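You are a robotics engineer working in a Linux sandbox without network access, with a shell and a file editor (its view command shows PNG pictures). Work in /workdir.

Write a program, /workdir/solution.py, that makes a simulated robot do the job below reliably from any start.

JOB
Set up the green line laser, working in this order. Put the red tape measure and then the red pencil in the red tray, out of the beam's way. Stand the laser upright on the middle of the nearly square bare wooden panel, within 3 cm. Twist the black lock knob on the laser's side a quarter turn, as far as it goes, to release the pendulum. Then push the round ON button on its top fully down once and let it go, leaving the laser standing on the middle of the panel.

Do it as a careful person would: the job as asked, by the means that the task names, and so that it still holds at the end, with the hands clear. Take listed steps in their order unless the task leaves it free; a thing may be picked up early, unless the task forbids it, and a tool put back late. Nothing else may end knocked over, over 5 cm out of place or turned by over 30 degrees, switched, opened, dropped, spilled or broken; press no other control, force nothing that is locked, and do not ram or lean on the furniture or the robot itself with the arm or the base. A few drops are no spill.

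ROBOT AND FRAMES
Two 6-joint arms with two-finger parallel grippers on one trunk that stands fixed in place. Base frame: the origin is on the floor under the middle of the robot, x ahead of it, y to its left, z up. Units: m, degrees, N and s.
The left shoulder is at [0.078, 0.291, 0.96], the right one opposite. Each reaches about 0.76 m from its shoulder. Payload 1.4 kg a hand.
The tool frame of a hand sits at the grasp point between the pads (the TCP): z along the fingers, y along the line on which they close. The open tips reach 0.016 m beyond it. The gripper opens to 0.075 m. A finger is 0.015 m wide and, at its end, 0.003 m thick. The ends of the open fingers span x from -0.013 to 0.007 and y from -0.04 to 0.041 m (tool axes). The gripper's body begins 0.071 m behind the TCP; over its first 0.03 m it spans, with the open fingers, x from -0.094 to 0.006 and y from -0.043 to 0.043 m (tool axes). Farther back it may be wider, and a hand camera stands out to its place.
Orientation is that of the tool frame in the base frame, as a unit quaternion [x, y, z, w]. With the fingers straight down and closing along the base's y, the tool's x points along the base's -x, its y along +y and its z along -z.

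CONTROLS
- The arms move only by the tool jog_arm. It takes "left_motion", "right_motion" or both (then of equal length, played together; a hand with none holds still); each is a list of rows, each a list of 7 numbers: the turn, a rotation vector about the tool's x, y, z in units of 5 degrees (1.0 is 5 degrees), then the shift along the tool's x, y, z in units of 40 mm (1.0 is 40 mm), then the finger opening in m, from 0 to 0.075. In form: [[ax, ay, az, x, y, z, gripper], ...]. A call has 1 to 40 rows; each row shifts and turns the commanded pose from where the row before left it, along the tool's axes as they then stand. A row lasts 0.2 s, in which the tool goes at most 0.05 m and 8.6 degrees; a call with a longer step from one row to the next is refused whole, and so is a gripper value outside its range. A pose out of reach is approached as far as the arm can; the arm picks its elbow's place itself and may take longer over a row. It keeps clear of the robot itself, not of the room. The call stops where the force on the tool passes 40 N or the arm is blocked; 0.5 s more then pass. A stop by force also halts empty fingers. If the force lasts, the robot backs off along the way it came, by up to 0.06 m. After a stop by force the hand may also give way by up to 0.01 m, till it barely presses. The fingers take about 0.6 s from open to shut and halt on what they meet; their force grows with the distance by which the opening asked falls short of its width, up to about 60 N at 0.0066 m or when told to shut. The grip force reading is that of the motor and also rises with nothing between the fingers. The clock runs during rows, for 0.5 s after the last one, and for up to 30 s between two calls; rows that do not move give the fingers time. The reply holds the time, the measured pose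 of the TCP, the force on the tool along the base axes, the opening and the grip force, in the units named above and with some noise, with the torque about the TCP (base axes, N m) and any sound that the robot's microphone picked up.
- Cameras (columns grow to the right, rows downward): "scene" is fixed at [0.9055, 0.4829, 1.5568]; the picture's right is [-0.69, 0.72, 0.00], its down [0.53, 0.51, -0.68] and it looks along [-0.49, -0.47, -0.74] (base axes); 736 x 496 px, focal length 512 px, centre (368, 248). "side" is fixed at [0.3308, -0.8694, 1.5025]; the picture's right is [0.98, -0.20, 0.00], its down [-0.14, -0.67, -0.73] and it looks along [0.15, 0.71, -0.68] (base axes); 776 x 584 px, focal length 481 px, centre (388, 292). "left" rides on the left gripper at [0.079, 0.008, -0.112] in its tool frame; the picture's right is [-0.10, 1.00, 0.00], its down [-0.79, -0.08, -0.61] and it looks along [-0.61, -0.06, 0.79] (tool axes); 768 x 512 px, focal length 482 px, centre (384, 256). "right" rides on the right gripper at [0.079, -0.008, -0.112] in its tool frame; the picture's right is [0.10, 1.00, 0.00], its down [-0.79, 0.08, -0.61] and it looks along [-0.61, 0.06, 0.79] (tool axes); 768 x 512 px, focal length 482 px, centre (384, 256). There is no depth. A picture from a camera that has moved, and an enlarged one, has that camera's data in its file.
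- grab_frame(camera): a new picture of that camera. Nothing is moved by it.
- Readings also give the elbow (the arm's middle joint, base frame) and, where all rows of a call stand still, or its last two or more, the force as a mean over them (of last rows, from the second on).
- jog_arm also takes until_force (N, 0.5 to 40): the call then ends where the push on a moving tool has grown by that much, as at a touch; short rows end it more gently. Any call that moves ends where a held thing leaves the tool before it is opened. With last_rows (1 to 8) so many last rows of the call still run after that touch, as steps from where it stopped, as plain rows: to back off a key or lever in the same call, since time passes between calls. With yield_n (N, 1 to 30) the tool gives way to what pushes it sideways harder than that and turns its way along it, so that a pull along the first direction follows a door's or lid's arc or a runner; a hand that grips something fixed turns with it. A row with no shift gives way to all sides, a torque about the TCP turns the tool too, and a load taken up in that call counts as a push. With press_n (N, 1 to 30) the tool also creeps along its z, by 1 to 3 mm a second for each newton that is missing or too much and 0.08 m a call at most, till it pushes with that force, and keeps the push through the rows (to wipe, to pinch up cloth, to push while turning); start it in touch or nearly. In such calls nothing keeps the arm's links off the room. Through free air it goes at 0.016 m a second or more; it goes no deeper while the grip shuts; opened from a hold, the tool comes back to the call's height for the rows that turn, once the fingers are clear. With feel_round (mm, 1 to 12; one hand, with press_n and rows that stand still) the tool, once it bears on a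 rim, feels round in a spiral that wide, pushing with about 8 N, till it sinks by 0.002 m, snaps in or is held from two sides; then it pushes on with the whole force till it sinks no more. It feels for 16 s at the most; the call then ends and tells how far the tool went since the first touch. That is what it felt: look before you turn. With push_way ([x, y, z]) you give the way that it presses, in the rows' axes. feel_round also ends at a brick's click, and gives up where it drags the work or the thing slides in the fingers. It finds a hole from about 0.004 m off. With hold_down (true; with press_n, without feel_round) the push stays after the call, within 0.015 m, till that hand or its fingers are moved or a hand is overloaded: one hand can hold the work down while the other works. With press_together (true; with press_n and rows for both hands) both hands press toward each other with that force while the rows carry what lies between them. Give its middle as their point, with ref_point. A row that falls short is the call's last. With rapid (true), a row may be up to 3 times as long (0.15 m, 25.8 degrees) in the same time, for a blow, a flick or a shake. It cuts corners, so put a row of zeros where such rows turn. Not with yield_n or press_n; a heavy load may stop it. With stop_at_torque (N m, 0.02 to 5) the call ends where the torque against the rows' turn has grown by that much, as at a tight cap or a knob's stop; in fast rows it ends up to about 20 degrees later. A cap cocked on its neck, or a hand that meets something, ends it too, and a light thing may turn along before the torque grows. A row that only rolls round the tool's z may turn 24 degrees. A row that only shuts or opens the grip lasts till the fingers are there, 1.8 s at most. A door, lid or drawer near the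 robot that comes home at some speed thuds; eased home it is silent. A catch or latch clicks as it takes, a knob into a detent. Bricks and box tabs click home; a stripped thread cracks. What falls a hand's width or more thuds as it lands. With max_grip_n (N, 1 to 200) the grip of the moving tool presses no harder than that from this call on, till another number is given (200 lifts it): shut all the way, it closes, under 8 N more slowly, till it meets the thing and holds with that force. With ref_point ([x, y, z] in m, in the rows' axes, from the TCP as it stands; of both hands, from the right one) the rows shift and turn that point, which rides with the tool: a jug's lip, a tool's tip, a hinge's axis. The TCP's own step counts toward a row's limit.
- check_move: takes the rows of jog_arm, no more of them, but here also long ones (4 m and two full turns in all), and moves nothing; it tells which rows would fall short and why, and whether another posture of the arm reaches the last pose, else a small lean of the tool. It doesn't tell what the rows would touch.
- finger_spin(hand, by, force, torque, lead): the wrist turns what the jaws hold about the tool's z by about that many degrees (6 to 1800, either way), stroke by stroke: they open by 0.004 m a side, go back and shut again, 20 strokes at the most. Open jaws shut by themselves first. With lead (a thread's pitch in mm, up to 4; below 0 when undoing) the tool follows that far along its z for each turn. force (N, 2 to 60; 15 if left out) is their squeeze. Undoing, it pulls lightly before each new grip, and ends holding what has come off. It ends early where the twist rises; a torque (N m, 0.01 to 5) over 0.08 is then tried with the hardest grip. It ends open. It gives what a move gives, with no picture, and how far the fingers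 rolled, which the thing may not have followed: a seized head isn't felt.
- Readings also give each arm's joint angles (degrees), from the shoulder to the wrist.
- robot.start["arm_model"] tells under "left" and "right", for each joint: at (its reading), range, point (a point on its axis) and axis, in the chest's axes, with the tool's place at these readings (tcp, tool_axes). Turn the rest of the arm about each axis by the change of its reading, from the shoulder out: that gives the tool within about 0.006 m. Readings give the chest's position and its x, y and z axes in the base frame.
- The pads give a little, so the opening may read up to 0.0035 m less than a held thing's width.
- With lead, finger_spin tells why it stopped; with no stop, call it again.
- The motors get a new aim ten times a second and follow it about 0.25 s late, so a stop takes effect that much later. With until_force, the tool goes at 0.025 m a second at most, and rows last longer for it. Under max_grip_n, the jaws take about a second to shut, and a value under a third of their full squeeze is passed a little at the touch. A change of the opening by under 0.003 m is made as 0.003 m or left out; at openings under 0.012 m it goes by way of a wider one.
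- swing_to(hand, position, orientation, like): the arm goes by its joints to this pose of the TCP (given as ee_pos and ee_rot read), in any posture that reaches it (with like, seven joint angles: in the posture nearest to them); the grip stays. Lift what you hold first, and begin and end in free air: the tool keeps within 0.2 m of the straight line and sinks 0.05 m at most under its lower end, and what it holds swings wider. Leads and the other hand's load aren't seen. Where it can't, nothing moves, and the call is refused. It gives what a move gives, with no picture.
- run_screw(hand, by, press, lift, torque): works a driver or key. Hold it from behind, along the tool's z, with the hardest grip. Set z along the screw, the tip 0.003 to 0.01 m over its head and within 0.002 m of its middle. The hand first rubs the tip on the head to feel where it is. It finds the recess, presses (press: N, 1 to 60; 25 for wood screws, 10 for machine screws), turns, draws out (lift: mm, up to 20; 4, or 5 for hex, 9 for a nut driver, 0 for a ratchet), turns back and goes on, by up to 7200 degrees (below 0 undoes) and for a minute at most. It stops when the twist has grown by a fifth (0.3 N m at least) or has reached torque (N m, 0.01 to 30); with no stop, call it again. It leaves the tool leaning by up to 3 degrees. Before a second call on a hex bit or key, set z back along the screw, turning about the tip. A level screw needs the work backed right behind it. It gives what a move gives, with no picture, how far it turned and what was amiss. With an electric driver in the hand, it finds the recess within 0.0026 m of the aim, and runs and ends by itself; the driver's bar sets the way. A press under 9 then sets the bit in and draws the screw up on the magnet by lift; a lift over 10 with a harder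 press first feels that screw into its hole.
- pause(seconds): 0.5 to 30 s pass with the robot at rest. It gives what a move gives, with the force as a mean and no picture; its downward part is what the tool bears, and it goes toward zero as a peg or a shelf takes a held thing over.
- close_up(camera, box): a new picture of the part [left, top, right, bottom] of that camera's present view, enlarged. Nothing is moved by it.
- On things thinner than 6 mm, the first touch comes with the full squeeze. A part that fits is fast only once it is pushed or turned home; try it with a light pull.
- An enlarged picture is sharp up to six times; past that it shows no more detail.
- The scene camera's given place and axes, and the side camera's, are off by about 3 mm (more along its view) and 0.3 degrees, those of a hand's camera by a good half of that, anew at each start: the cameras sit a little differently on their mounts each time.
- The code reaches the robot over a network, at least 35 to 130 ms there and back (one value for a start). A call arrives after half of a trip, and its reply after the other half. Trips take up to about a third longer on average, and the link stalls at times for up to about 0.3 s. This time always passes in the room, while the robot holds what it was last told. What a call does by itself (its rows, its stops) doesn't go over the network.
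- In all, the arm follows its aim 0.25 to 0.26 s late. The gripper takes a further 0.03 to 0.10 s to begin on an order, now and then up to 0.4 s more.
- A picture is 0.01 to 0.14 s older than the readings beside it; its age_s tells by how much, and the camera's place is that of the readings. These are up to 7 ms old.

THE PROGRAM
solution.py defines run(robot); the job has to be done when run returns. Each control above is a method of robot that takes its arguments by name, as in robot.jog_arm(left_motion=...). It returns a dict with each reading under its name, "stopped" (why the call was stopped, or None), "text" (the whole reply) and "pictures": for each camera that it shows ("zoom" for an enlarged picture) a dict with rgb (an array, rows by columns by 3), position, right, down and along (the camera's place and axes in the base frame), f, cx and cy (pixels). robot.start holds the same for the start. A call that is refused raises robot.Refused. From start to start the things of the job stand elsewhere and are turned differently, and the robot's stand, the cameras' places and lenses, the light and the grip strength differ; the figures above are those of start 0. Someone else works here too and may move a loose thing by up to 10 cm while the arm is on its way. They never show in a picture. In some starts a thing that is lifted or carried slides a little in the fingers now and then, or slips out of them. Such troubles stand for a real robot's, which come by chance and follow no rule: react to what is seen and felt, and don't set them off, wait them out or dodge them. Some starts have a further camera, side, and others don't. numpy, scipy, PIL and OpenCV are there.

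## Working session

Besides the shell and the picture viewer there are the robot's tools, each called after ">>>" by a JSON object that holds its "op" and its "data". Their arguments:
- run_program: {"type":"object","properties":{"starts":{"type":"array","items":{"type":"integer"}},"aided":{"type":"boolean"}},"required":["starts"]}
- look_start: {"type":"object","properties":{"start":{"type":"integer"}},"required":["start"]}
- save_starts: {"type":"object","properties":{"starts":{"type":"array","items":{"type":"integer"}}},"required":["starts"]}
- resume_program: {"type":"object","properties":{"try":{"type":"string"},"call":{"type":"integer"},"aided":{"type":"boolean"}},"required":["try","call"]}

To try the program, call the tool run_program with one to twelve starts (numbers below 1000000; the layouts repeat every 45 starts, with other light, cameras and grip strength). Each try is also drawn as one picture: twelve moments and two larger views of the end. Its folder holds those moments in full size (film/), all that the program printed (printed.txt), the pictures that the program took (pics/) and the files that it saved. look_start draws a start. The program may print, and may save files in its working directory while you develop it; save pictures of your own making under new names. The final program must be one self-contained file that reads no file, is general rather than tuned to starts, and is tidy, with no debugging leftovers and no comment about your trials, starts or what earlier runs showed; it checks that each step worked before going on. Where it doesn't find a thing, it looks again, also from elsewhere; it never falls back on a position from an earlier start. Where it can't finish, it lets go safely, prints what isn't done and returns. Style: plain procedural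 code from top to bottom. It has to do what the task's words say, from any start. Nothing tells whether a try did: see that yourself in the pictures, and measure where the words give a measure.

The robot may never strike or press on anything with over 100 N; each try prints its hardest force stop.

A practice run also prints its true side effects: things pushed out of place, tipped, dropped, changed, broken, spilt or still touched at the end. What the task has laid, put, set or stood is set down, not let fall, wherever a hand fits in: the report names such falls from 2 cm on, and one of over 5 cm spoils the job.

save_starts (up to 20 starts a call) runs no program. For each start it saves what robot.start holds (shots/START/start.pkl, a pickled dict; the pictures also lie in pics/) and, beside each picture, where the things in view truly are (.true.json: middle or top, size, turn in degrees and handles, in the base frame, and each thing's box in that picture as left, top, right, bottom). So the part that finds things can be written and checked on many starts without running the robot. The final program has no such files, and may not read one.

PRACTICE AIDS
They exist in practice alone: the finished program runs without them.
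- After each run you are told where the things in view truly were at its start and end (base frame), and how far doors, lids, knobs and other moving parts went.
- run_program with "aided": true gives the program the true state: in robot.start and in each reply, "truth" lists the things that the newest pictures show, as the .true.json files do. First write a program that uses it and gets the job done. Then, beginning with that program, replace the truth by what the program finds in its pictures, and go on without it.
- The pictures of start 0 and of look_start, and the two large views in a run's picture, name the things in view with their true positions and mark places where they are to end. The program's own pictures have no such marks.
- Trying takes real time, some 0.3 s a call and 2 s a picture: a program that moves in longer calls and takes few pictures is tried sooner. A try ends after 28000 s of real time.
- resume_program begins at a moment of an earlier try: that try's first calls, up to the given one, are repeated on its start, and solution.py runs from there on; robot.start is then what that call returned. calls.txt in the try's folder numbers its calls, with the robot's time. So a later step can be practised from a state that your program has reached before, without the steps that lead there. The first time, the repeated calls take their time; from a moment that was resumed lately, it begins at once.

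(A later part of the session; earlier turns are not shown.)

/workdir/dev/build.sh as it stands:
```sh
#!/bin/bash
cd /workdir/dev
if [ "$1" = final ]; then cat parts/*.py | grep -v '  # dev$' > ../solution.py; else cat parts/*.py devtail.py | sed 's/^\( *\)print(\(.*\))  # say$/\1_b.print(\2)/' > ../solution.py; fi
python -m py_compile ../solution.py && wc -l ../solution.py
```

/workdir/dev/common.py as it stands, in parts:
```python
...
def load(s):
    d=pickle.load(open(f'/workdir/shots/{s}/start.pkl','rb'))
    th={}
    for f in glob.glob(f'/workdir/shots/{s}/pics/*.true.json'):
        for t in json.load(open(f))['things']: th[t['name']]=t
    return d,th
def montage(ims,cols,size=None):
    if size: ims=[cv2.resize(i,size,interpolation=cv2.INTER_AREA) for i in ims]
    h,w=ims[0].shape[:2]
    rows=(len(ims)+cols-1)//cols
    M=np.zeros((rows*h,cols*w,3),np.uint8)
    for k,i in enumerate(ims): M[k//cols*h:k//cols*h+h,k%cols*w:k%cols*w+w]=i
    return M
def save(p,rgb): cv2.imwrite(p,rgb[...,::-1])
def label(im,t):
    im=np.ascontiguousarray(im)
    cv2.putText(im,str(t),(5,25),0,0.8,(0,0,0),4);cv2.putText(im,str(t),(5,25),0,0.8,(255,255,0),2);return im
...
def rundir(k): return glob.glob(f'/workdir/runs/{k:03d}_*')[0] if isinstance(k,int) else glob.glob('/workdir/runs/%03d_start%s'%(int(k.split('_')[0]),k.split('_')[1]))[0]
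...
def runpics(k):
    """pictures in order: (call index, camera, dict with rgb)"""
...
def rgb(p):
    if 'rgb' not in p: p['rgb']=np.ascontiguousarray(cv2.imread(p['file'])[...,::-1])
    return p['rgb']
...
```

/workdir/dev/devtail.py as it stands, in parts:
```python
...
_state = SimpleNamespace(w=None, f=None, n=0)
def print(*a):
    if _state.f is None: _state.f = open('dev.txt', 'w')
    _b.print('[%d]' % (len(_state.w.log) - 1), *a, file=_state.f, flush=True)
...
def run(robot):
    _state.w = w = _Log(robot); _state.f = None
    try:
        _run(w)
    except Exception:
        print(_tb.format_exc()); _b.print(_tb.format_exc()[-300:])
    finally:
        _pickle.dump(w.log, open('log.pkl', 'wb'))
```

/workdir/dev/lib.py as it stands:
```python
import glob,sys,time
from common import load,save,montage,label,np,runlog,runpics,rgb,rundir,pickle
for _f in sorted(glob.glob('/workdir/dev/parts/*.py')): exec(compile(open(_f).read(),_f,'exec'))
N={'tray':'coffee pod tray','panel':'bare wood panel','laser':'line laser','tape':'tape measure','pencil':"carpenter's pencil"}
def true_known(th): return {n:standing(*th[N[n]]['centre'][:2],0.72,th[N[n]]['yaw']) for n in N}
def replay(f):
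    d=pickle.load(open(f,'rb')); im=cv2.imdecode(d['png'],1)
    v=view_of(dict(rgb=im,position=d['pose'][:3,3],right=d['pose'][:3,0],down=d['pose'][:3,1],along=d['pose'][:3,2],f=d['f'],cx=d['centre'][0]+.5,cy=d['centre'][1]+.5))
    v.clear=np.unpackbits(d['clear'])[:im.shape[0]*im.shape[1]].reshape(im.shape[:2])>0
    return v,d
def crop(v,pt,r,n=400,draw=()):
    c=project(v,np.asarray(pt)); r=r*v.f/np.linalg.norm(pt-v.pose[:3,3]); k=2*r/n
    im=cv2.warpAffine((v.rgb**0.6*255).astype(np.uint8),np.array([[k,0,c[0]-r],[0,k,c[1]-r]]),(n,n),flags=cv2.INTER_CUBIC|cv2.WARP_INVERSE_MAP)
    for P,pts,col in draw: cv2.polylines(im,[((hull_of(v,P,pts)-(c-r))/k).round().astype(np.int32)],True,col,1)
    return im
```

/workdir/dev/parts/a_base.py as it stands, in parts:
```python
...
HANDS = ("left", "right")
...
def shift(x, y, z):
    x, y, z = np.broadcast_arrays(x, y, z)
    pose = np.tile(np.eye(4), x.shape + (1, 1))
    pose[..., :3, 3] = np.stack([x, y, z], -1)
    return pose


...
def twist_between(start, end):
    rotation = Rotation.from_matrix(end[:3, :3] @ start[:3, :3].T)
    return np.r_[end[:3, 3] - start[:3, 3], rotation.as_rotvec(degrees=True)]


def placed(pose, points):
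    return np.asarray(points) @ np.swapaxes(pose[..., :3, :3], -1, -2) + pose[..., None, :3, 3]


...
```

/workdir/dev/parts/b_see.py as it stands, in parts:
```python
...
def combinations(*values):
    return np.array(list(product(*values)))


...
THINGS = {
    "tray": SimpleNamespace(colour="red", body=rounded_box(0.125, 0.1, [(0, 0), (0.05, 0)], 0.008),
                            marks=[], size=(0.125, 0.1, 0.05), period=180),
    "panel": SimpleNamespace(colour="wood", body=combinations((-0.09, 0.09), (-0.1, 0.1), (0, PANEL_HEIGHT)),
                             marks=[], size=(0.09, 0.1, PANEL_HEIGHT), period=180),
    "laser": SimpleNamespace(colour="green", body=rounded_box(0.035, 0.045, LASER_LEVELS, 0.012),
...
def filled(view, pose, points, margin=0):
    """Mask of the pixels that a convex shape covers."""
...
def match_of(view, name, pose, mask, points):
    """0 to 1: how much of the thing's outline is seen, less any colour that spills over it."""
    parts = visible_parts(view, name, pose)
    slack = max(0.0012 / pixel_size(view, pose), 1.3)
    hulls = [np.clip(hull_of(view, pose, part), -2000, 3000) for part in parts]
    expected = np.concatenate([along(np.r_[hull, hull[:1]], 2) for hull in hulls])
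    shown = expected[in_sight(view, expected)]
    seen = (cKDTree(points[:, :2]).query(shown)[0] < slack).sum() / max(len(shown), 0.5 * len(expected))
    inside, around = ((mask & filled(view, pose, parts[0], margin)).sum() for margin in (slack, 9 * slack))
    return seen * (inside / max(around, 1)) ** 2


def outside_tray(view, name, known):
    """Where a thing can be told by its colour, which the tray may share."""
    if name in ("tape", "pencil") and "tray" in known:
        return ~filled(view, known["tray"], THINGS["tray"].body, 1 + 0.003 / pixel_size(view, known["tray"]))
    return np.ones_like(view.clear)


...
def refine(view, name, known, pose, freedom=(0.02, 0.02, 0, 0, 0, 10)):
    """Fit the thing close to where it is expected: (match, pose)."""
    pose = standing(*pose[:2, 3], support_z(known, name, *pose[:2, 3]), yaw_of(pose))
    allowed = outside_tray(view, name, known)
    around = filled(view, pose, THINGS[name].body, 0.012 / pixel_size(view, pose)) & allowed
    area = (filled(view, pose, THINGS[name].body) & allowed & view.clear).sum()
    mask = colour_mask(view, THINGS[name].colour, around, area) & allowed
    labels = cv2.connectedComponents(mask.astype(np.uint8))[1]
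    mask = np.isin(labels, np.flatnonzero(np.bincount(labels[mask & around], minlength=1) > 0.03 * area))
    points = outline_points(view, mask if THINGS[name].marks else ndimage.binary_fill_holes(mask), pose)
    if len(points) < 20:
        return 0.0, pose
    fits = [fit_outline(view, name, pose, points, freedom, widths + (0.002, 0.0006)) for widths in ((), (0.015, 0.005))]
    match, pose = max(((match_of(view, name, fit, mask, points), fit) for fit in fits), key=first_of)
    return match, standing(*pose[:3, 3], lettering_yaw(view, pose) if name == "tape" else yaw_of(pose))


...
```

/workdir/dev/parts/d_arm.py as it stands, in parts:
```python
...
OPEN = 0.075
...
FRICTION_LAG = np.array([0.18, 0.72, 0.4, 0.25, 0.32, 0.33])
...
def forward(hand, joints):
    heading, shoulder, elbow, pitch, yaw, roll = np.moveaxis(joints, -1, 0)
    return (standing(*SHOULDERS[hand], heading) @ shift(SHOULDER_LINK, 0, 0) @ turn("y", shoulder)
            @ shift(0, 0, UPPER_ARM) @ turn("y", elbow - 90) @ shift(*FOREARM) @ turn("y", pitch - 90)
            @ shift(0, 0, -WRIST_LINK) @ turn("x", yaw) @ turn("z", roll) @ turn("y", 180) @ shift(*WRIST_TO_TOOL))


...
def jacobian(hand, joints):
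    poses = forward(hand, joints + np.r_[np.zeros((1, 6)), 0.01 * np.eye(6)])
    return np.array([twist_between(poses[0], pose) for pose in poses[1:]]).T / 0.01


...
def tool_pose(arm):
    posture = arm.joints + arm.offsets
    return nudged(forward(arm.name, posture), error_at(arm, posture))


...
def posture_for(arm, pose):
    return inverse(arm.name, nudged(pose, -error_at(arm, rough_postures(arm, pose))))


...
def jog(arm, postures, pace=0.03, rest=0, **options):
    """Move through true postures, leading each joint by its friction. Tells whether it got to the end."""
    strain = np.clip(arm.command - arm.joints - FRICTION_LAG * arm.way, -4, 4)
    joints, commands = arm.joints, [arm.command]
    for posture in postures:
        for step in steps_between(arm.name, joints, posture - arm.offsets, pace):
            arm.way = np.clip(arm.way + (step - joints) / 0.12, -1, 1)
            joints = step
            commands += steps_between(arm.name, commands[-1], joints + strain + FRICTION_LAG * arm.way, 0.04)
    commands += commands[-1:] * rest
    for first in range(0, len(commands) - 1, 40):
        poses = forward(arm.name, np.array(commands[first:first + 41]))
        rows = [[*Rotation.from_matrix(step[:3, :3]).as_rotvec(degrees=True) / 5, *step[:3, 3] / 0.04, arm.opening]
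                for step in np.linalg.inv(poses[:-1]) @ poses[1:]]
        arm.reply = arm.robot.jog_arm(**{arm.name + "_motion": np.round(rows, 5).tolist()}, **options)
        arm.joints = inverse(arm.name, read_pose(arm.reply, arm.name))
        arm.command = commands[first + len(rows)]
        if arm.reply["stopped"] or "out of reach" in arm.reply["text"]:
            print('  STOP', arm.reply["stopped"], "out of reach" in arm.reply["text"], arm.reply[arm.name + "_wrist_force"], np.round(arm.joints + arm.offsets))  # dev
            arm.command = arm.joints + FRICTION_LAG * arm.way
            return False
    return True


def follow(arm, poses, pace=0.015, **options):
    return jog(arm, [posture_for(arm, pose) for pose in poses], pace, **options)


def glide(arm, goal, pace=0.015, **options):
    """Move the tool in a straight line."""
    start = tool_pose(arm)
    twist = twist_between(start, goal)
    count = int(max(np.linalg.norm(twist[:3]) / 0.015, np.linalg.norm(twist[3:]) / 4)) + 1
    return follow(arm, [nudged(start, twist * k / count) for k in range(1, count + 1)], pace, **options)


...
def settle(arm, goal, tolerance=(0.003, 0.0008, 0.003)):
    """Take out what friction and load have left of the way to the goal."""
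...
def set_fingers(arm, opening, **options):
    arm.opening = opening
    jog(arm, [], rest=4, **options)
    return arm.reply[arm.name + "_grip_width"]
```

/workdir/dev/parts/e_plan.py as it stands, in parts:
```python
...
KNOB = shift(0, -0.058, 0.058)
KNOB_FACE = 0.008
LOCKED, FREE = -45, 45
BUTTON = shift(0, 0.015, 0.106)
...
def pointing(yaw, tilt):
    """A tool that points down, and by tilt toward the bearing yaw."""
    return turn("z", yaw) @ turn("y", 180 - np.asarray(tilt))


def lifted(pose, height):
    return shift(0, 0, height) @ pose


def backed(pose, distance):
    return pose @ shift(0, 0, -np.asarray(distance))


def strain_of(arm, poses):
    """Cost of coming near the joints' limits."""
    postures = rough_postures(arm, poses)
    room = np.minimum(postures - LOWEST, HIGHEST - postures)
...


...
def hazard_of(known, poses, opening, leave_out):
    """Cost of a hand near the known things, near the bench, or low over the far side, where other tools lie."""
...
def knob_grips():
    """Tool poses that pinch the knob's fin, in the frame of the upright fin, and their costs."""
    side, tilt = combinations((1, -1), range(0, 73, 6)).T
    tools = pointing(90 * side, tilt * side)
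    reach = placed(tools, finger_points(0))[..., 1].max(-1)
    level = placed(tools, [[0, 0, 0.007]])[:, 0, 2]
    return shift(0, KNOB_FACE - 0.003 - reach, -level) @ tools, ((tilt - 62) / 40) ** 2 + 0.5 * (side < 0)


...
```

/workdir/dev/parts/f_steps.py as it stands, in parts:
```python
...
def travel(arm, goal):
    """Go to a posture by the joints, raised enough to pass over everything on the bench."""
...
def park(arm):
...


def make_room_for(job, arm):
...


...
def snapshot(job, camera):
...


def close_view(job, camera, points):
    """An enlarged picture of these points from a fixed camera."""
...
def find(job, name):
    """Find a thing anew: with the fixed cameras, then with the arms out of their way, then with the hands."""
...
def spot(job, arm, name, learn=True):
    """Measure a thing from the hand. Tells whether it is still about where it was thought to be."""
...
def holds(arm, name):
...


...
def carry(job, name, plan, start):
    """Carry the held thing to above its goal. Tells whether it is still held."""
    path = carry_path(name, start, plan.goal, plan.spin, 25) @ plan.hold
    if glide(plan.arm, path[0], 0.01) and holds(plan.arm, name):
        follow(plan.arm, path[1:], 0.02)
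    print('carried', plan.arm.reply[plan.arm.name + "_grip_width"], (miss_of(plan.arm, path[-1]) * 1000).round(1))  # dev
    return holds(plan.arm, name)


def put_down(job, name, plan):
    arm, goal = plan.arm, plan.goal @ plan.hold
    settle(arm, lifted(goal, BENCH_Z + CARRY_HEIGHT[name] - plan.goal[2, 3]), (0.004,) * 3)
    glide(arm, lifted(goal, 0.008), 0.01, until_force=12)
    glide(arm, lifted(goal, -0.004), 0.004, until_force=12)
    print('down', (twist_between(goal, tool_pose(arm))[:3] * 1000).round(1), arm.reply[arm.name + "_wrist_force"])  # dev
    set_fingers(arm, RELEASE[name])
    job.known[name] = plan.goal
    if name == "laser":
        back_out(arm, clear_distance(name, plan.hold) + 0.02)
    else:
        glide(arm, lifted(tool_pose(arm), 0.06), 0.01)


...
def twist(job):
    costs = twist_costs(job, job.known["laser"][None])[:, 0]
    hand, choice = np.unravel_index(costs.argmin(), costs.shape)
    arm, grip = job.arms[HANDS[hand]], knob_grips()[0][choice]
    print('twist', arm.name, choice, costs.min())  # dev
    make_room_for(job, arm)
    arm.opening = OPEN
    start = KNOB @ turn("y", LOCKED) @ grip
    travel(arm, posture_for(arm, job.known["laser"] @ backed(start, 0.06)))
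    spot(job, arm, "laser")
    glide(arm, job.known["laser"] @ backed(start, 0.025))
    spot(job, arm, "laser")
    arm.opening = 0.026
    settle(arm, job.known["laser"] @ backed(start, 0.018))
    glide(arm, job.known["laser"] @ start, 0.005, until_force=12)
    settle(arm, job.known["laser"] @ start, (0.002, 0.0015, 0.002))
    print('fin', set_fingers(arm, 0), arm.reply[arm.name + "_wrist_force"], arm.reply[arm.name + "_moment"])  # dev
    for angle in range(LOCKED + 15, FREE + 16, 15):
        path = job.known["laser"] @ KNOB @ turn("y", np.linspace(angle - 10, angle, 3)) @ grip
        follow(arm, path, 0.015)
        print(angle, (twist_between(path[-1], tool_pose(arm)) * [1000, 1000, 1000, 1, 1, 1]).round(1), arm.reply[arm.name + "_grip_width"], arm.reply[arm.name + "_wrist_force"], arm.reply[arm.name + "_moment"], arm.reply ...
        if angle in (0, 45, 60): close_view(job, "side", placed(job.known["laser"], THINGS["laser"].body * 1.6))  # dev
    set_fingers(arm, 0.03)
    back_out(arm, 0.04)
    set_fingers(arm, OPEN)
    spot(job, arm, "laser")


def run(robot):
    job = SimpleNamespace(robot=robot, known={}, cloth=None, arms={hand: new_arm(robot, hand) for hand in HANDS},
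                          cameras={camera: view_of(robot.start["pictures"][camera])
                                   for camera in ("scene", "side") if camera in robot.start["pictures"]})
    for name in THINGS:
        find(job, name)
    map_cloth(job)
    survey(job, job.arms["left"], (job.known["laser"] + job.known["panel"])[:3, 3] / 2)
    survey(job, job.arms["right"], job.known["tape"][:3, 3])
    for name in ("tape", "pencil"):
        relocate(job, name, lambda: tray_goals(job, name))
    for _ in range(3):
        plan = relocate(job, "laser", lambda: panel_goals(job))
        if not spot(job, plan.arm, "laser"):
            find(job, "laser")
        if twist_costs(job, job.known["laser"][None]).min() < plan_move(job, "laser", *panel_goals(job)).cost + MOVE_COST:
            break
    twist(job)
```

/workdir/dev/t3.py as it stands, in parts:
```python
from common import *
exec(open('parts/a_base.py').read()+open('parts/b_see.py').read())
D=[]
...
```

View /workdir/dev/z.png

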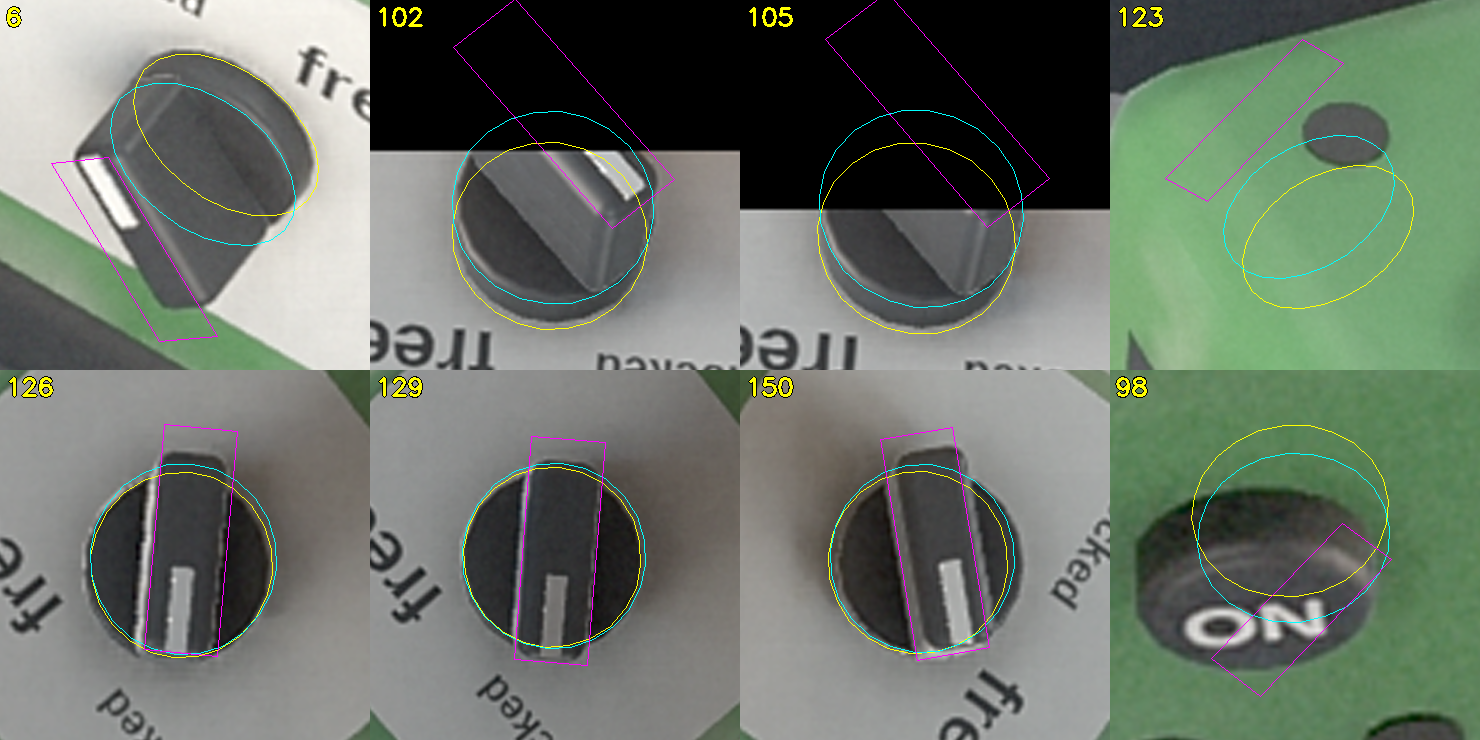

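```bash
cd /workdir/dev; python - <<'E'
s=open('parts/b_see.py').read()
s=s.replace('''    inside, around = ((mask & filled(view, pose, parts[0], margin)).sum() for margin in (slack, 9 * slack))
    return seen * (inside / max(around, 1)) ** 2''','''    return seen if THINGS[name].marks else seen * filled(view, pose, parts[0], slack)[mask].mean() ** 2''')
s=s.replace('''    if name in ("tape", "pencil") and "tray" in known:''','''    if name == "pencil" and "tray" in known:''')
s=s.replace('''    labels = cv2.connectedComponents(mask.astype(np.uint8))[1]
    mask = np.isin(labels, np.flatnonzero(np.bincount(labels[mask & around], minlength=1) > 0.03 * area))
''','''    count, labels = cv2.connectedComponents(mask.astype(np.uint8))
    near = np.bincount(labels[mask & around], minlength=count)
    likely = near > 0.03 * area
    if name == "tape":
        likely &= np.bincount(labels.ravel()) < 2 * area
    mask = likely[labels]
''')
open('parts/b_see.py','w').write(s)
s=open('parts/e_plan.py').read()
s=s.replace("KNOB_FACE = 0.008\n","").replace("KNOB_FACE - 0.003 - reach","0.001 - reach")
open('parts/e_plan.py','w').write(s)
s=open('parts/d_arm.py').read()
s=s.replace('''        arm.command = commands[first + len(rows)]
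''','''        arm.command = commands[first + len(rows)]
        _state.lags.append((arm.name, arm.joints + arm.offsets, arm.command - arm.joints, arm.way, arm.reply[arm.name + "_grip_width"], arm.opening, len(_state.w.log) - 1, len(postures), bool(arm.reply["stopped"])))  # dev
''')
open('parts/d_arm.py','w').write(s)
s=open('devtail.py').read()
s=s.replace("n=0)","n=0, lags=[])").replace("        _pickle.dump(w.log,","        _pickle.dump(_state.lags, open('lags.pkl', 'wb'))\n        _pickle.dump(w.log,")
open('devtail.py','w').write(s)
s=open('parts/f_steps.py').read()
s=s.replace("range(LOCKED + 15, FREE + 16, 15)","(-30, -15, 0, 15, 30, 40, 49)").replace('''        if angle in (0, 45, 60): close_view(job, "side", placed(job.known["laser"], THINGS["laser"].body * 1.6))  # dev\n''','')
s=s.replace("np.linspace(angle - 10, angle, 3)","np.linspace(angle - 6, angle, 3)")
s=s.replace('''        if not spot(job, plan.arm, "laser"):
            find(job, "laser")
''','''        find(job, "laser")
''')
s=s.replace('''    glide(arm, lifted(goal, 0.008), 0.01, until_force=12)
    glide(arm, lifted(goal, -0.004), 0.004, until_force=12)''','''    glide(arm, lifted(goal, 0.012), 0.01)
    glide(arm, lifted(goal, -0.004), 0.004, until_force=18)''')
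s=s.replace('''    if glide(plan.arm, path[0], 0.01) and holds(plan.arm, name):
''','''    if glide(plan.arm, path[0], 0.01) and holds(plan.arm, name):
        settle(plan.arm, path[0], (0.004,) * 3)
''')
s=s.replace('''def run(robot):''','''def press(job):
    yaw, tilt = combinations(range(0, 360, 15), range(0, 46, 5)).T
    grips = BUTTON @ pointing(yaw, tilt) @ shift(-np.minimum(0.0004 * tilt, 0.005), 0, -0.015)
    tools = job.known["laser"] @ grips
    costs = np.array([strain_of(arm, tools) + strain_of(arm, backed(tools, 0.05)) + (tilt / 25) ** 2
                      + hazard_of(job.known, tools, OPEN, ("laser",)) for arm in job.arms.values()])
    hand, choice = np.unravel_index(costs.argmin(), costs.shape)
    arm, grip = job.arms[HANDS[hand]], grips[choice]
    print('press', arm.name, yaw[choice], tilt[choice], costs.min())  # dev
    make_room_for(job, arm)
    arm.opening = OPEN
    travel(arm, posture_for(arm, job.known["laser"] @ backed(grip, 0.05)))
    spot(job, arm, "laser")
    glide(arm, job.known["laser"] @ backed(grip, 0.025))
    spot(job, arm, "laser")
    set_fingers(arm, 0)
    goal = job.known["laser"] @ grip
    glide(arm, lifted(goal, 0.01), 0.006)
    settle(arm, lifted(goal, 0.008), (0.0015, 0.0015, 0.003))
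    base = arm.command.copy()
    for depth in range(-4, 26, 3):
        follow(arm, [lifted(tool_pose(arm), -0.003)], rest=2)
        print(depth, (twist_between(goal, tool_pose(arm)) * [1000, 1000, 1000, 1, 1, 1]).round(1), arm.reply[arm.name + "_wrist_force"], arm.reply["text"][-60:].replace('\\n', ' '))  # dev
        if depth in (-1, 11, 23): close_view(job, "scene", placed(job.known["laser"], THINGS["laser"].body * 1.6))  # dev
    glide(arm, lifted(goal, 0.05))
    set_fingers(arm, OPEN)
    spot(job, arm, "laser")
    park(arm)
    find(job, "laser")
    snapshot(job, "scene")


def run(robot):''')
s+="    press(job)\n"
open('parts/f_steps.py','w').write(s)
E
./build.sh
```

```text
1152 ../solution.py
```

>>> {"op": "run_program", "data": {"starts": [45,1]}}

```text
start 45: the program ran to its end; ended at 308 s after 201 calls; force stops 0; side effects: none; picture: runs/011_start45/film.png
truly, at the start (base frame, m): tape measure middle [0.527, -0.222, 0.737], turned 4.0 degrees; coffee pod tray middle [0.531, -0.45, 0.745], turned 104.0 degrees; carpenter's pencil middle [0.518, -0.14, 0.724], turned 180.0 degrees; line laser middle [0.559, 0.309, 0.77], turned 58.0 degrees; bare wood panel middle [0.533, 0.065, 0.729], turned -90.0 degrees; laser pendulum lock middle [0.605, 0.28, 0.778], turned to 0.0 degrees (shut 0.0, open 90.0); line laser power button middle [0.546, 0.317, 0.822], slid to -0.0 (shut 0.0, open 0.004); cordless orbital sander switch middle [0.69, 0.16, 0.786], turned to -0.0 degrees (shut 0.0, open 50.0)
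truly, at the end (base frame, m): tape measure middle [0.578, -0.48, 0.741], turned 0.0 degrees; coffee pod tray middle [0.531, -0.45, 0.745], turned 104.0 degrees; carpenter's pencil middle [0.496, -0.446, 0.728], turned 105.0 degrees; line laser middle [0.541, 0.07, 0.788], turned -56.0 degrees; bare wood panel middle [0.533, 0.065, 0.729], turned -90.0 degrees; laser pendulum lock middle [0.496, 0.039, 0.796], turned to 88.9 degrees (shut 0.0, open 90.0); line laser power button middle [0.553, 0.078, 0.84], slid to -0.0 (shut 0.0, open 0.004)
truly, parts that move: laser pendulum lock turns from 0 (shut) to 90 (open) degrees: 0 at the start, 0 to 90 on the way, 88.9 at the end; line laser power button slides from 0 (shut) to 4 (open) mm: -0 at the start, -0 to 4 on the way, -0 at the end; cordless orbital sander switch turns from 0 (shut) to 50 (open) degrees: -0 at the start, -0 to -0 on the way, -0 at the end; cordless orbital sander dust fan turns from 0 (shut) to 360 (open) degrees: 0 at the start, 0 to 0 on the way, 0 at the end; drywall screw slides from 0 (shut) to 21 (open) mm: 0 at the start, 0 to 21 on the way, 0 at the end; battery pack test button slides from 0 (shut) to 4 (open) mm: -0 at the start, -0 to -0 on the way, -0 at the end; battery pack release latch turns from 0 (shut) to 14 (open) degrees: -0 at the start, -0 to -0 on the way, -0 at the end; cordless drill driver trigger slides from 0 (shut) to 8 (open) mm: -0 at the start, -0 to -0 on the way, -0 at the end

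start 1: the program ran to its end; ended at 229 s after 148 calls; force stops 0; side effects: none; picture: runs/011_start1/film.png
truly, at the start (base frame, m): tape measure middle [0.543, -0.268, 0.737], turned 102.0 degrees; coffee pod tray middle [0.459, -0.46, 0.745], turned -88.0 degrees; carpenter's pencil middle [0.436, -0.076, 0.724], turned -169.0 degrees; line laser middle [0.527, 0.297, 0.77], turned 104.0 degrees; bare wood panel middle [0.49, 0.06, 0.729], turned -180.0 degrees; laser pendulum lock middle [0.58, 0.31, 0.778], turned to 0.0 degrees (shut 0.0, open 90.0); line laser power button middle [0.512, 0.293, 0.822], slid to -0.0 (shut 0.0, open 0.004); battery pack test button middle [0.634, -0.36, 0.738], slid to -0.0 (shut 0.0, open 0.004)
truly, at the end (base frame, m): tape measure middle [0.425, -0.496, 0.741], turned 156.0 degrees; coffee pod tray middle [0.459, -0.46, 0.745], turned -88.0 degrees; carpenter's pencil middle [0.488, -0.443, 0.728], turned 107.0 degrees; line laser middle [0.5, 0.07, 0.788], turned -38.0 degrees; bare wood panel middle [0.49, 0.06, 0.729], turned 180.0 degrees; laser pendulum lock middle [0.466, 0.027, 0.796], turned to 90.0 degrees (shut 0.0, open 90.0); line laser power button middle [0.509, 0.081, 0.84], slid to -0.0 (shut 0.0, open 0.004)
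truly, parts that move: laser pendulum lock turns from 0 (shut) to 90 (open) degrees: 0 at the start, 0 to 90 on the way, 90 at the end; line laser power button slides from 0 (shut) to 4 (open) mm: -0 at the start, -0 to 4 on the way, -0 at the end; battery pack test button slides from 0 (shut) to 4 (open) mm: -0 at the start, -0 to -0 on the way, -0 at the end; cordless orbital sander switch turns from 0 (shut) to 50 (open) degrees: -0 at the start, -0 to -0 on the way, -0 at the end; cordless orbital sander dust fan turns from 0 (shut) to 360 (open) degrees: 0 at the start, 0 to 0 on the way, 0 at the end; drywall screw slides from 0 (shut) to 21 (open) mm: 0 at the start, 0 to 21 on the way, 21 at the end; battery pack release latch turns from 0 (shut) to 14 (open) degrees: -0 at the start, -0 to -0 on the way, -0 at the end; cordless drill driver trigger slides from 0 (shut) to 8 (open) mm: -0 at the start, -0 to -0 on the way, -0 at the end
```

```bash
cd /workdir/runs/; for s in 45 1; do grep -v "mount\|located\|settle\|miss" 011_start$s/dev.txt | sed -n '/plan laser/,$p' | sed 's/.*1.0\]\]$/&/; s/ *[^ ]*: \[\[.*//' | cut -c1-130; done
```

```text
[105] plan laser left 3.2 -58 [0.542 0.067 0.738]
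[109] spot left laser 0.62 [ 0.9 -0.9 -1.5  0.   0.  -0.3] [0.5716 0.3084 0.7185]
[112] spot left laser 0.61 [-0.4 -0.3 -0.1  0.   0.  -0.4] [0.5712 0.308  0.7183]
[114] in [ 0.2  0.5 -0.7] [-8.1, -0.5, 2.0]
[115] width 0.0698 [-0.5  0.6 -0.8]
[119] carried 0.0698 [ 4.   7.1 -3.9]
[122] down [ 1.8 -1.8 21. ] [7.9, -0.9, 8.7]
[126] confirm scene laser 0.93 [0.5469 0.0739 0.738 ] 1.6
[126] plan laser right 1.1 -62 [0.542 0.067 0.738]
[130] spot right laser 0.82 [ 0.8  3.3 -3.   0.   0.  -1.6] [0.5477 0.0772 0.735 ]
[133] spot right laser 0.75 [ -2.  -10.3   2.4   0.    0.    0.4] [0.5457 0.0669 0.7374]
[135] in [-3.3  0.  -1.8] [-2.8, -2.8, 0.7]
[136] width 0.0699 [-4.1 -1.1 -1.6]
[141] carried 0.0699 [ 9.9  6.7 -0.7]
[144] down [0.9 3.1 5.7] [-2.6, -1.8, 1.8]
[148] confirm scene laser 0.78 [0.5502 0.0715 0.738 ] -58.4
[148] twist right 10 0.17252978526658258
[151] spot right laser 0.68 [ 2.9  3.1 -2.1  0.   0.   0.8] [0.5531 0.0746 0.7359]
[154] spot right laser 0.69 [ 1.3 -1.3  0.2  0.   0.   0.4] [0.5545 0.0733 0.7361]
[158] fin 0.0075 [-2.7, -3.7, 1.8] [0.11, -0.12, 0.06]
[159] -30 [ 0.6  0.7  2.4  0.6 -0.3 -0.1] 0.0075 [-0.1, 2.9, -2.6] [0.06, -0.22, -0.04] 
[160] -15 [ 1.3  1.1  3.   0.1 -0.5 -0.1] 0.0075 [-1.0, 2.0, -0.7] [0.07, -0.25, -0.04] 
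[161] 0 [ 2.1  1.6  2.9  0.3 -0.7 -0. ] 0.0075 [0.8, 2.6, -0.6] [0.06, -0.18, 0.01] 
[162] 15 [ 1.5  0.7  1.3  0.6 -0.4  0.3] 0.0075 [-1.5, 0.5, 5.6] [0.1, -0.18, -0.08] 
[163] 30 [ 1.7  0.4  1.5  0.1 -0.8  0.3] 0.0077 [-1.3, 0.1, 2.1] [0.12, -0.33, -0.01] 
[164] 40 [ 1.5  0.6  1.8 -0.1 -0.4 -0.2] 0.0077 [-2.0, -0.7, 3.5] [0.05, -0.25, -0.02] 
[165] 49 [ 2.5 -2.   2.5 -0.2 -0.6  0.2] 0.0077 [-3.6, -2.3, 5.6] [-0.19, -0.24, -0.11] 
[170] spot right laser 0.7 [0.1 1.4 0.4 0.  0.  2.5] [0.5545 0.0748 0.7365]
[170] press left 30 25 1.080000491454245
[174] spot left laser 0.68 [-3.8 -3.   1.5  0.   0.  -1.6] [0.5507 0.0718 0.738 ]
[177] spot left laser 0.72 [ 0.2 -0.4 -0.5  0.   0.   0.2] [0.5509 0.0714 0.7375]
[181] -4 [ 1.2 -0.5  6.5  0.1 -0.2  0.2] [0.6, 0.0, 1.8] st
[182] -1 [ 1.  -0.6  3.   0.1 -0.2  0.2] [-0.1, 0.6, 2.8] st
[184] 2 [ 0.6 -0.4 -1.1  0.2 -0.1  0.2] [-0.3, 0.5, 1.7] st
[185] 5 [ 0.4 -0.2 -2.   0.2 -0.1  0.1] [1.9, -0.6, 3.8] st
[186] 8 [ 0.1 -0.3 -3.5  0.2 -0.2  0.1] [1.0, -0.6, 3.2]  0.0001], [0.0, 1.0, 0.0], [-0.0001, 0.0, 1.0]] heard: click
[187] 11 [ 0.7 -0.1 -4.3  0.2 -0.2  0.1] [5.3, -1.8, 5.5]
[189] 14 [ 0.8 -0.  -4.4  0.  -0.2  0. ] [6.4, -2.4, 6.6]
[190] 17 [ 0.7 -0.2 -4.6 -0.  -0.4  0. ] [4.0, -1.3, 7.8]
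[191] 20 [ 0.7 -0.3 -4.7 -0.  -0.5  0. ] [2.5, -1.9, 7.2]
[192] 23 [ 0.5 -0.3 -5.  -0.2 -0.6  0. ] [4.7, -1.7, 8.5]
[197] spot left laser 0.67 [ 0.8  0.2 -0.5  0.   0.  -0.2] [0.5517 0.0716 0.737 ]
[200] confirm scene laser 0.79 [0.5519 0.071  0.738 ] -56.4
[71] plan laser left 1.4 -141 [0.509 0.056 0.738]
[75] spot left laser 0.65 [-2.1  1.1 -1.5  0.   0.   0.6] [0.5427 0.2884 0.7185]
[78] spot left laser 0.75 [ 2.5  0.5 -2.1  0.   0.   0.5] [0.5452 0.289  0.7164]
[81] in [4.7 0.8 1.4] [-9.8, -1.0, 1.8]
[83] width 0.0698 [-2.4 -0.2  0.5]
[87] carried 0.0698 [-2.7  1.8 -1.9]
[89] down [ 0.8 -0.8 -1.6] [5.4, -2.7, -1.4]
[93] confirm scene laser 0.84 [0.514  0.0618 0.738 ] -36.9
[93] twist right 9 0.6473926429326711
[97] spot right laser 0.73 [ 4.   6.2 -4.3  0.   0.  -0.6] [0.518  0.068  0.7337]
[100] spot right laser 0.73 [-0.6 -0.9  0.8  0.   0.  -0. ] [0.5174 0.0671 0.7344]
[105] fin 0.0077 [-1.0, -0.5, 2.0] [0.06, 0.02, -0.02]
[106] -30 [ 1.1 -0.7 -0.1 -0.5 -0.7  0. ] 0.0077 [-1.3, -0.4, -1.9] [-0.14, 0.03, -0.03] 
[107] -15 [-0.5  0.2  0.2  0.1  0.2 -0.5] 0.0077 [1.0, 1.7, -3.7] [0.07, -0.2, -0.01] 
[108] 0 [-1.1 -0.4 -0.1  0.1  0.3  0.1] 0.0077 [-3.2, -1.3, -0.2] [0.06, -0.19, -0.04] 
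[109] 15 [-1.2 -0.3  0.5  0.   0.5  0.4] 0.0077 [-4.9, -2.8, 2.0] [0.11, -0.19, -0.03] 
[110] 30 [-1.4 -0.1  0.4  0.3  0.2  0.3] 0.0077 [-4.5, -3.0, 1.6] [0.08, -0.22, -0.01] 
[111] 40 [-0.9  0.6  0.8  0.2  0.   0. ] 0.0077 [-6.3, -3.3, 3.4] [-0.03, -0.09, 0.07] 
[112] 49 [ 2.6 -1.   3.   0.  -0.3 -0.1] 0.0077 [-5.8, -2.1, 4.1] [-0.34, -0.05, -0.05] 
[117] spot right laser 0.73 [ 2.2 -3.3  2.6  0.   0.  -2.5] [0.5196 0.0638 0.7371]
[117] press left 15 15 0.39819031260548055
[121] spot left laser 0.97 [-2.6 -1.4 -1.6  0.   0.   2. ] [0.517  0.0623 0.7355]
[124] spot left laser 0.88 [-0.1  2.1  0.8  0.   0.  -0.1] [0.5169 0.0644 0.7363]
[128] -4 [ 0.7  0.4  4.8 -0.1 -0.1 -0.2] [-0.5, -0.2, 0.8] st
[129] -1 [ 0.9 -0.   2.3 -0.1 -0.1 -0.2] [-0.3, -0.4, 1.2] st
[131] 2 [ 1.2 -0.  -1.   0.  -0.2 -0.2] [1.9, -0.6, 2.3] st
[132] 5 [ 1.  -0.1 -2.9 -0.1 -0.1 -0.2] [2.6, -2.1, 3.2] 0, 0.0, 0.0], [0.0, 1.0, 0.0], [0.0, 0.0, 1.0]] heard: click
[133] 8 [ 1.1  0.  -3.1 -0.1 -0.1 -0.2] [4.6, -2.7, 5.1]
[134] 11 [ 1.2 -0.1 -3.3 -0.1 -0.1 -0.2] [5.6, -3.8, 6.1]
[136] 14 [ 1.2 -0.1 -3.5 -0.3 -0.4 -0.2] [5.4, -3.5, 6.5]
[137] 17 [ 1.3 -0.3 -3.7 -0.3 -0.6 -0.2] [7.9, -3.3, 8.9]
[138] 20 [ 1.4 -0.1 -4.  -0.3 -0.7 -0.2] [5.5, -2.9, 9.4]
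[139] 23 [ 1.5 -0.1 -4.2 -0.5 -1.  -0.2] [2.6, -2.0, 9.4]
[144] spot left laser 0.91 [ 0.2 -1.9 -0.6  0.   0.   0.2] [0.5171 0.0625 0.7357]
[147] confirm scene laser 0.88 [0.5169 0.0632 0.738 ] -38.7
```

```bash
cd /workdir/dev; python - <<'E'
from lib import *
ims=[]
for k,idx in (('11_45',(183,188,193,197,200,201)),('11_1',(130,135,140,144,147,148))):
    L,P=runpics(k)
    ims+=[label(cv2.resize(rgb(p),(390,264),interpolation=cv2.INTER_AREA),i) for i,c,p in P if i in idx]
    print([(i,[l for l in r['text'].split('\n') if 'heard' in l],[a for a in r if 'hear' in a]) for i,(n,kw,r) in enumerate(L) if 'heard' in r.get('text','')])
save('z.png',montage(ims,4))
E
grep -v "mount\|located\|miss" ../runs/011_start45/dev.txt | sed -n '/plan tape/,/plan laser/p' | cut -c1-130 | grep -v settle;  grep -v "mount\|located\|miss" ../runs/011_start45/dev.txt | sed -n '/^\[115/,/^\[126/p' | cut -c1-130
```

```text
[(186, ['heard: click'], ['heard'])]
[(132, ['heard: click'], ['heard'])]
[40] plan tape right 0.2 -5 [ 0.516 -0.496  0.724]
[43] spot right tape 1.0 [-0.8 -1.1  0.   0.   0.  -1.5] [ 0.5337 -0.2204  0.72  ]
[46] spot right tape 1.0 [-0.5  0.6  0.   0.   0.   1.3] [ 0.5332 -0.2198  0.72  ]
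[48] in [-0.1  0.2 -0.8] [-3.6, -0.4, 2.2]
[49] width 0.0674 [-0.5  0.1 -0.7]
[50]   STOP stopped in row 12 (right hand): the held thing left the tool; the commanded pose is now the measured one False [1.8, 0
[50] carried 0.0 [-10.3 276.4   8.9]
[52] confirm scene tape 1.0 [ 0.5164 -0.2081  0.72  ] 5.3
[52] plan tape right 0.2 -6 [ 0.516 -0.496  0.724]
[55] spot right tape 1.0 [-1.5  0.9  0.   0.   0.   0.5] [ 0.5148 -0.2072  0.72  ]
[58] spot right tape 1.0 [ 0.5 -1.3  0.   0.   0.  -0.8] [ 0.5153 -0.2085  0.72  ]
[60] in [-1.1 -1.  -0.4] [-4.5, -0.9, 2.2]
[61] width 0.0674 [-2.  -0.7 -0.1]
[62]   STOP stopped in row 9 (right hand): the held thing left the tool; the commanded pose is now the measured one False [0.1, 0.
[62] carried 0.0 [ 16.4 286.4  16.9]
[64] confirm scene tape 0.96 [ 0.509  -0.2107  0.72  ] 5.9
[64] plan tape right 0.2 -6 [ 0.516 -0.496  0.724]
[67] spot right tape 1.0 [-1.6  0.4  0.   0.   0.   0.7] [ 0.5074 -0.2103  0.72  ]
[70] spot right tape 0.0 [0. 0. 0. 0. 0. 0.] [ 0.5074 -0.2103  0.72  ]
[73] confirm scene tape 1.0 [ 0.4359 -0.2418  0.72  ] 5.7
[73] plan tape right 0.2 -6 [ 0.58  -0.479  0.724]
[76] spot right tape 1.0 [-1.4 -0.4  0.   0.   0.   0.4] [ 0.4345 -0.2422  0.72  ]
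[79] spot right tape 1.0 [-0.4  0.1  0.   0.   0.  -0.3] [ 0.434 -0.242  0.72 ]
[82] in [2.2 0.4 0.1] [-3.2, 0.3, 2.7]
[83] width 0.0674 [ 2.   0.2 -0.2]
[86] carried 0.0674 [0.4 0.8 2.4]
[88] down [ 3.8  0.3 -0.2] [-2.5, 0.5, 1.5]
[90] plan pencil right 0.6 -76 [ 0.506 -0.457  0.724]
[93] spot right pencil 1.0 [ 0.   0.3  0.   0.   0.  -0.1] [ 0.5365 -0.1375  0.72  ]
[96] spot right pencil 0.94 [ 6.6 -0.3  0.   0.   0.  -0.1] [ 0.5431 -0.1378  0.72  ]
[98] in [ 0.5  0.1 -1.2] [-4.9, -1.5, 2.3]
[99] width 0.0107 [-0.1  0.3 -0.6]
[101] carried 0.0107 [-2.9  2.1 -1. ]
[103] down [ 1.6 -1.6 -0.1] [-1.1, 0.8, 3.2]
[105] plan laser left 3.2 -58 [0.542 0.067 0.738]
[115] width 0.0698 [-0.5  0.6 -0.8]
[116]    settle [15.9 -6.4  9.1] [ 0.05 -1.29 -1.01 -0.21 -0.02 -0.09]
[117]    settle [ 8.2 -3.6  2.8] [-0.05 -0.6  -0.08 -1.11  0.07  0.02]
[118]    settle [ 0.6 -1.4 -0.4] [ 0.09  0.06  0.01 -0.4  -0.06 -0.05]
[119] carried 0.0698 [ 4.   7.1 -3.9]
[119]    settle [ 3.9  7.1 -3.8] [-0.39 -0.35  1.02 -0.09 -1.26  0.9 ]
[120]    settle [-2.   2.5 -0.4] [ 0.04 -0.05  0.34  0.31  0.05  0.23]
[122] down [ 1.8 -1.8 21. ] [7.9, -0.9, 8.7]
[126] confirm scene laser 0.93 [0.5469 0.0739 0.738 ] 1.6
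```

View /workdir/dev/z.png

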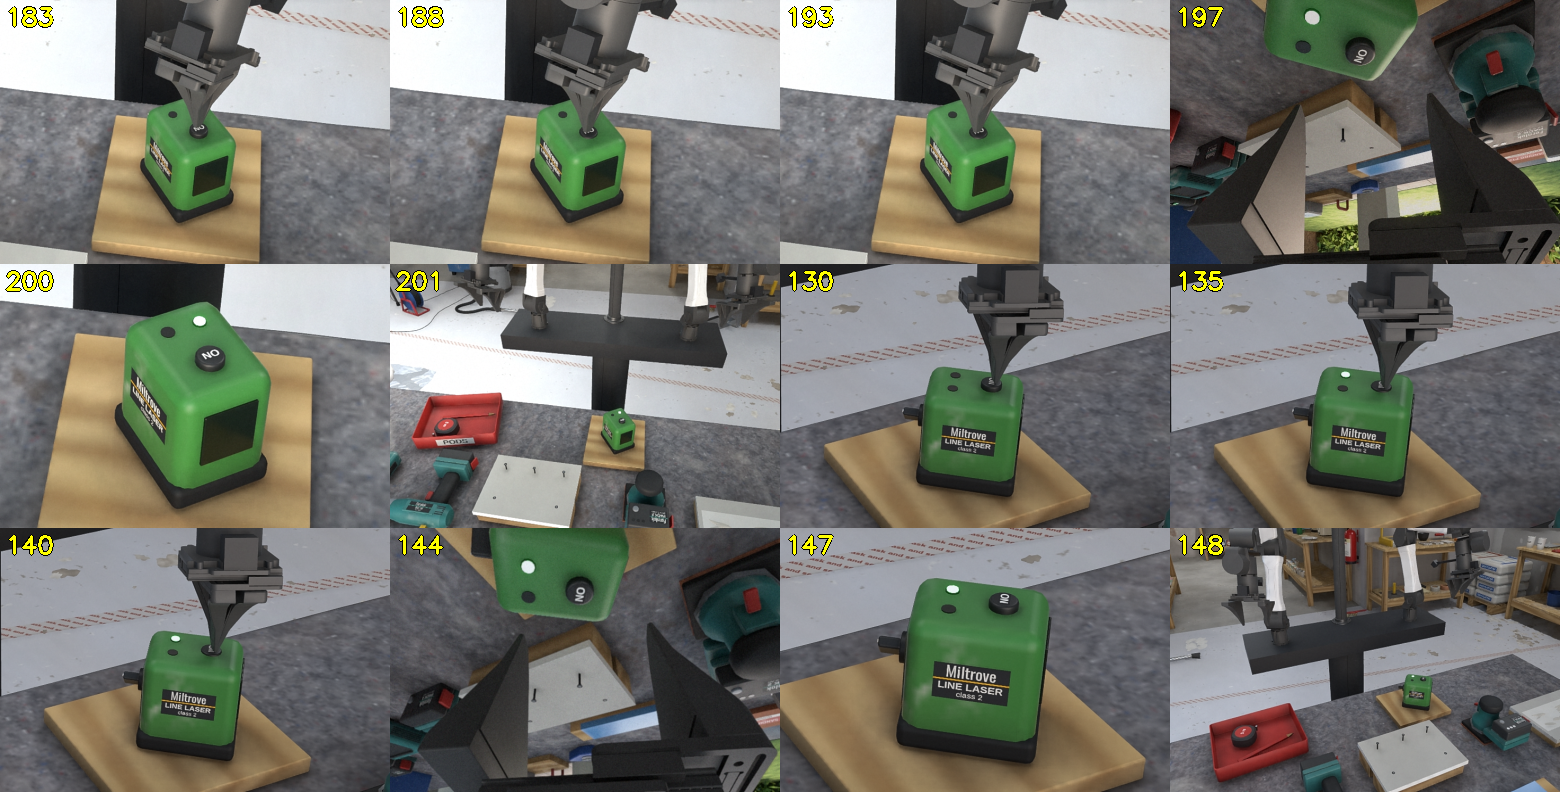

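```bash
cd /workdir/dev; ls ../runs/011_start45/film; sed -n '116,124p' ../runs/011_start45/calls.txt | cut -c1-100; grep -h "width\|carried\|down" ../runs/010_start45/dev.txt ../runs/011_start1/dev.txt| cut -c1-70 | paste - - -; cat > sag.py <<'E'
from lib import *
A=[];B=[];E=[]
for f in sum([glob.glob(rundir(k)+'/lags.pkl') if isinstance(k,str) else glob.glob('/workdir/runs/%03d_*/lags.pkl'%k) for k in map(eval,sys.argv[1:])],[]):
    for h,q,off,way,w,op,i,n,st in pickle.load(open(f,'rb')):
        r=off-FRICTION_LAG*way
        if op==0 and 0.0695<w<0.0702 and n and forward(h,q)[2,3]>0.815:
            A.append(jacobian(h,q)[2]*1000);B.append(r)
        elif op==OPEN and n: E.append(np.r_[off,way])
A=np.array(A);B=np.array(B);E=np.array(E)
g=(A*B).sum(0)/(A*A+1e-9).sum(0);print(len(A),'gain',g,'res',(B-A*g).std(0),'raw',np.sqrt((B**2).mean(0)))
for j in range(6):
    x=np.linalg.lstsq(np.c_[E[:,6+j],np.ones(len(E))],E[:,j],rcond=None)[0];print(j,x,(E[:,j]-x[0]*E[:,6+j]-x[1]).std())
E
python sag.py 11
```

```text
00_0s.png
01_2s.png
02_23s.png
03_45s.png
04_67s.png
05_88s.png
06_113s.png
07_152s.png
08_188s.png
09_230s.png
10_287s.png
11_308s.png
116 171.6 s jog_arm
117 172.6 s jog_arm
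118 173.5 s jog_arm
119 179.0 s jog_arm
120 180.0 s jog_arm
121 181.0 s jog_arm
122 183.3 s jog_arm
123 184.7 s jog_arm
124 187.8 s jog_arm
[58] width 0.0674 [-1.5  0.2 -0.9]	[60] carried 0.0674 [-1.3 -0.8 -1.9]	[62] down [ 3.4 -1.5  1.3] [0.4, 0.7, 2.1]
[73] width 0.0107 [-1.2  0.2 -0.8]	[75] carried 0.0107 [-0.4 -1.2 -1.1]	[77] down [ 1.5 -0.3 -0.4] [1.6, -0.1, 3.3]
[89] width 0.0698 [ 2.4 -0.1  0.7]	[91] carried 0.0698 [ 0.2  4.5 -2.7]	[94] down [-2.4  3.9 -1.7] [-0.1, -0.1, -0.8]
[111] width 0.0698 [-2.6  0.7  0.2]	[113] carried 0.0698 [21.9  0.5 -1.2]	[117] down [1.3 0.1 2.6] [-0.9, -0.9, 0.0]
[48] width 0.0691 [-0.9  1.8 -0.6]	[51] carried 0.0691 [ 1.3 -0.5 -4. ]	[53] down [ 3.  -1.8  1. ] [1.7, -0.5, 2.2]
[64] width 0.0108 [-6.   1.8 -0.8]	[67] carried 0.0108 [0.8 0.2 0. ]	[69] down [ 3.  -1.7  1.1] [0.4, -0.9, 5.2]
[83] width 0.0698 [-2.4 -0.2  0.5]	[87] carried 0.0698 [-2.7  1.8 -1.9]	[89] down [ 0.8 -0.8 -1.6] [5.4, -2.7, -1.4]
19 gain [0.     0.2228 0.1454 1.3074 1.0762 6.7344] res [0.2942 0.6733 1.4213 1.2406 0.5595 0.339 ] raw [0.3601 2.1094 1.6236 2.3176 1.1041 0.3571]
0 [ 0.2185 -0.0612] 0.21403640633138196
1 [ 0.6192 -0.3063] 0.4772491685797697
2 [ 0.4752 -0.0702] 0.5503147826822385
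3 [ 0.356  -0.0034] 0.3896476364041806
4 [ 0.2551 -0.0832] 0.33360081959314175
5 [0.2373 0.0097] 0.3704457534133613
```

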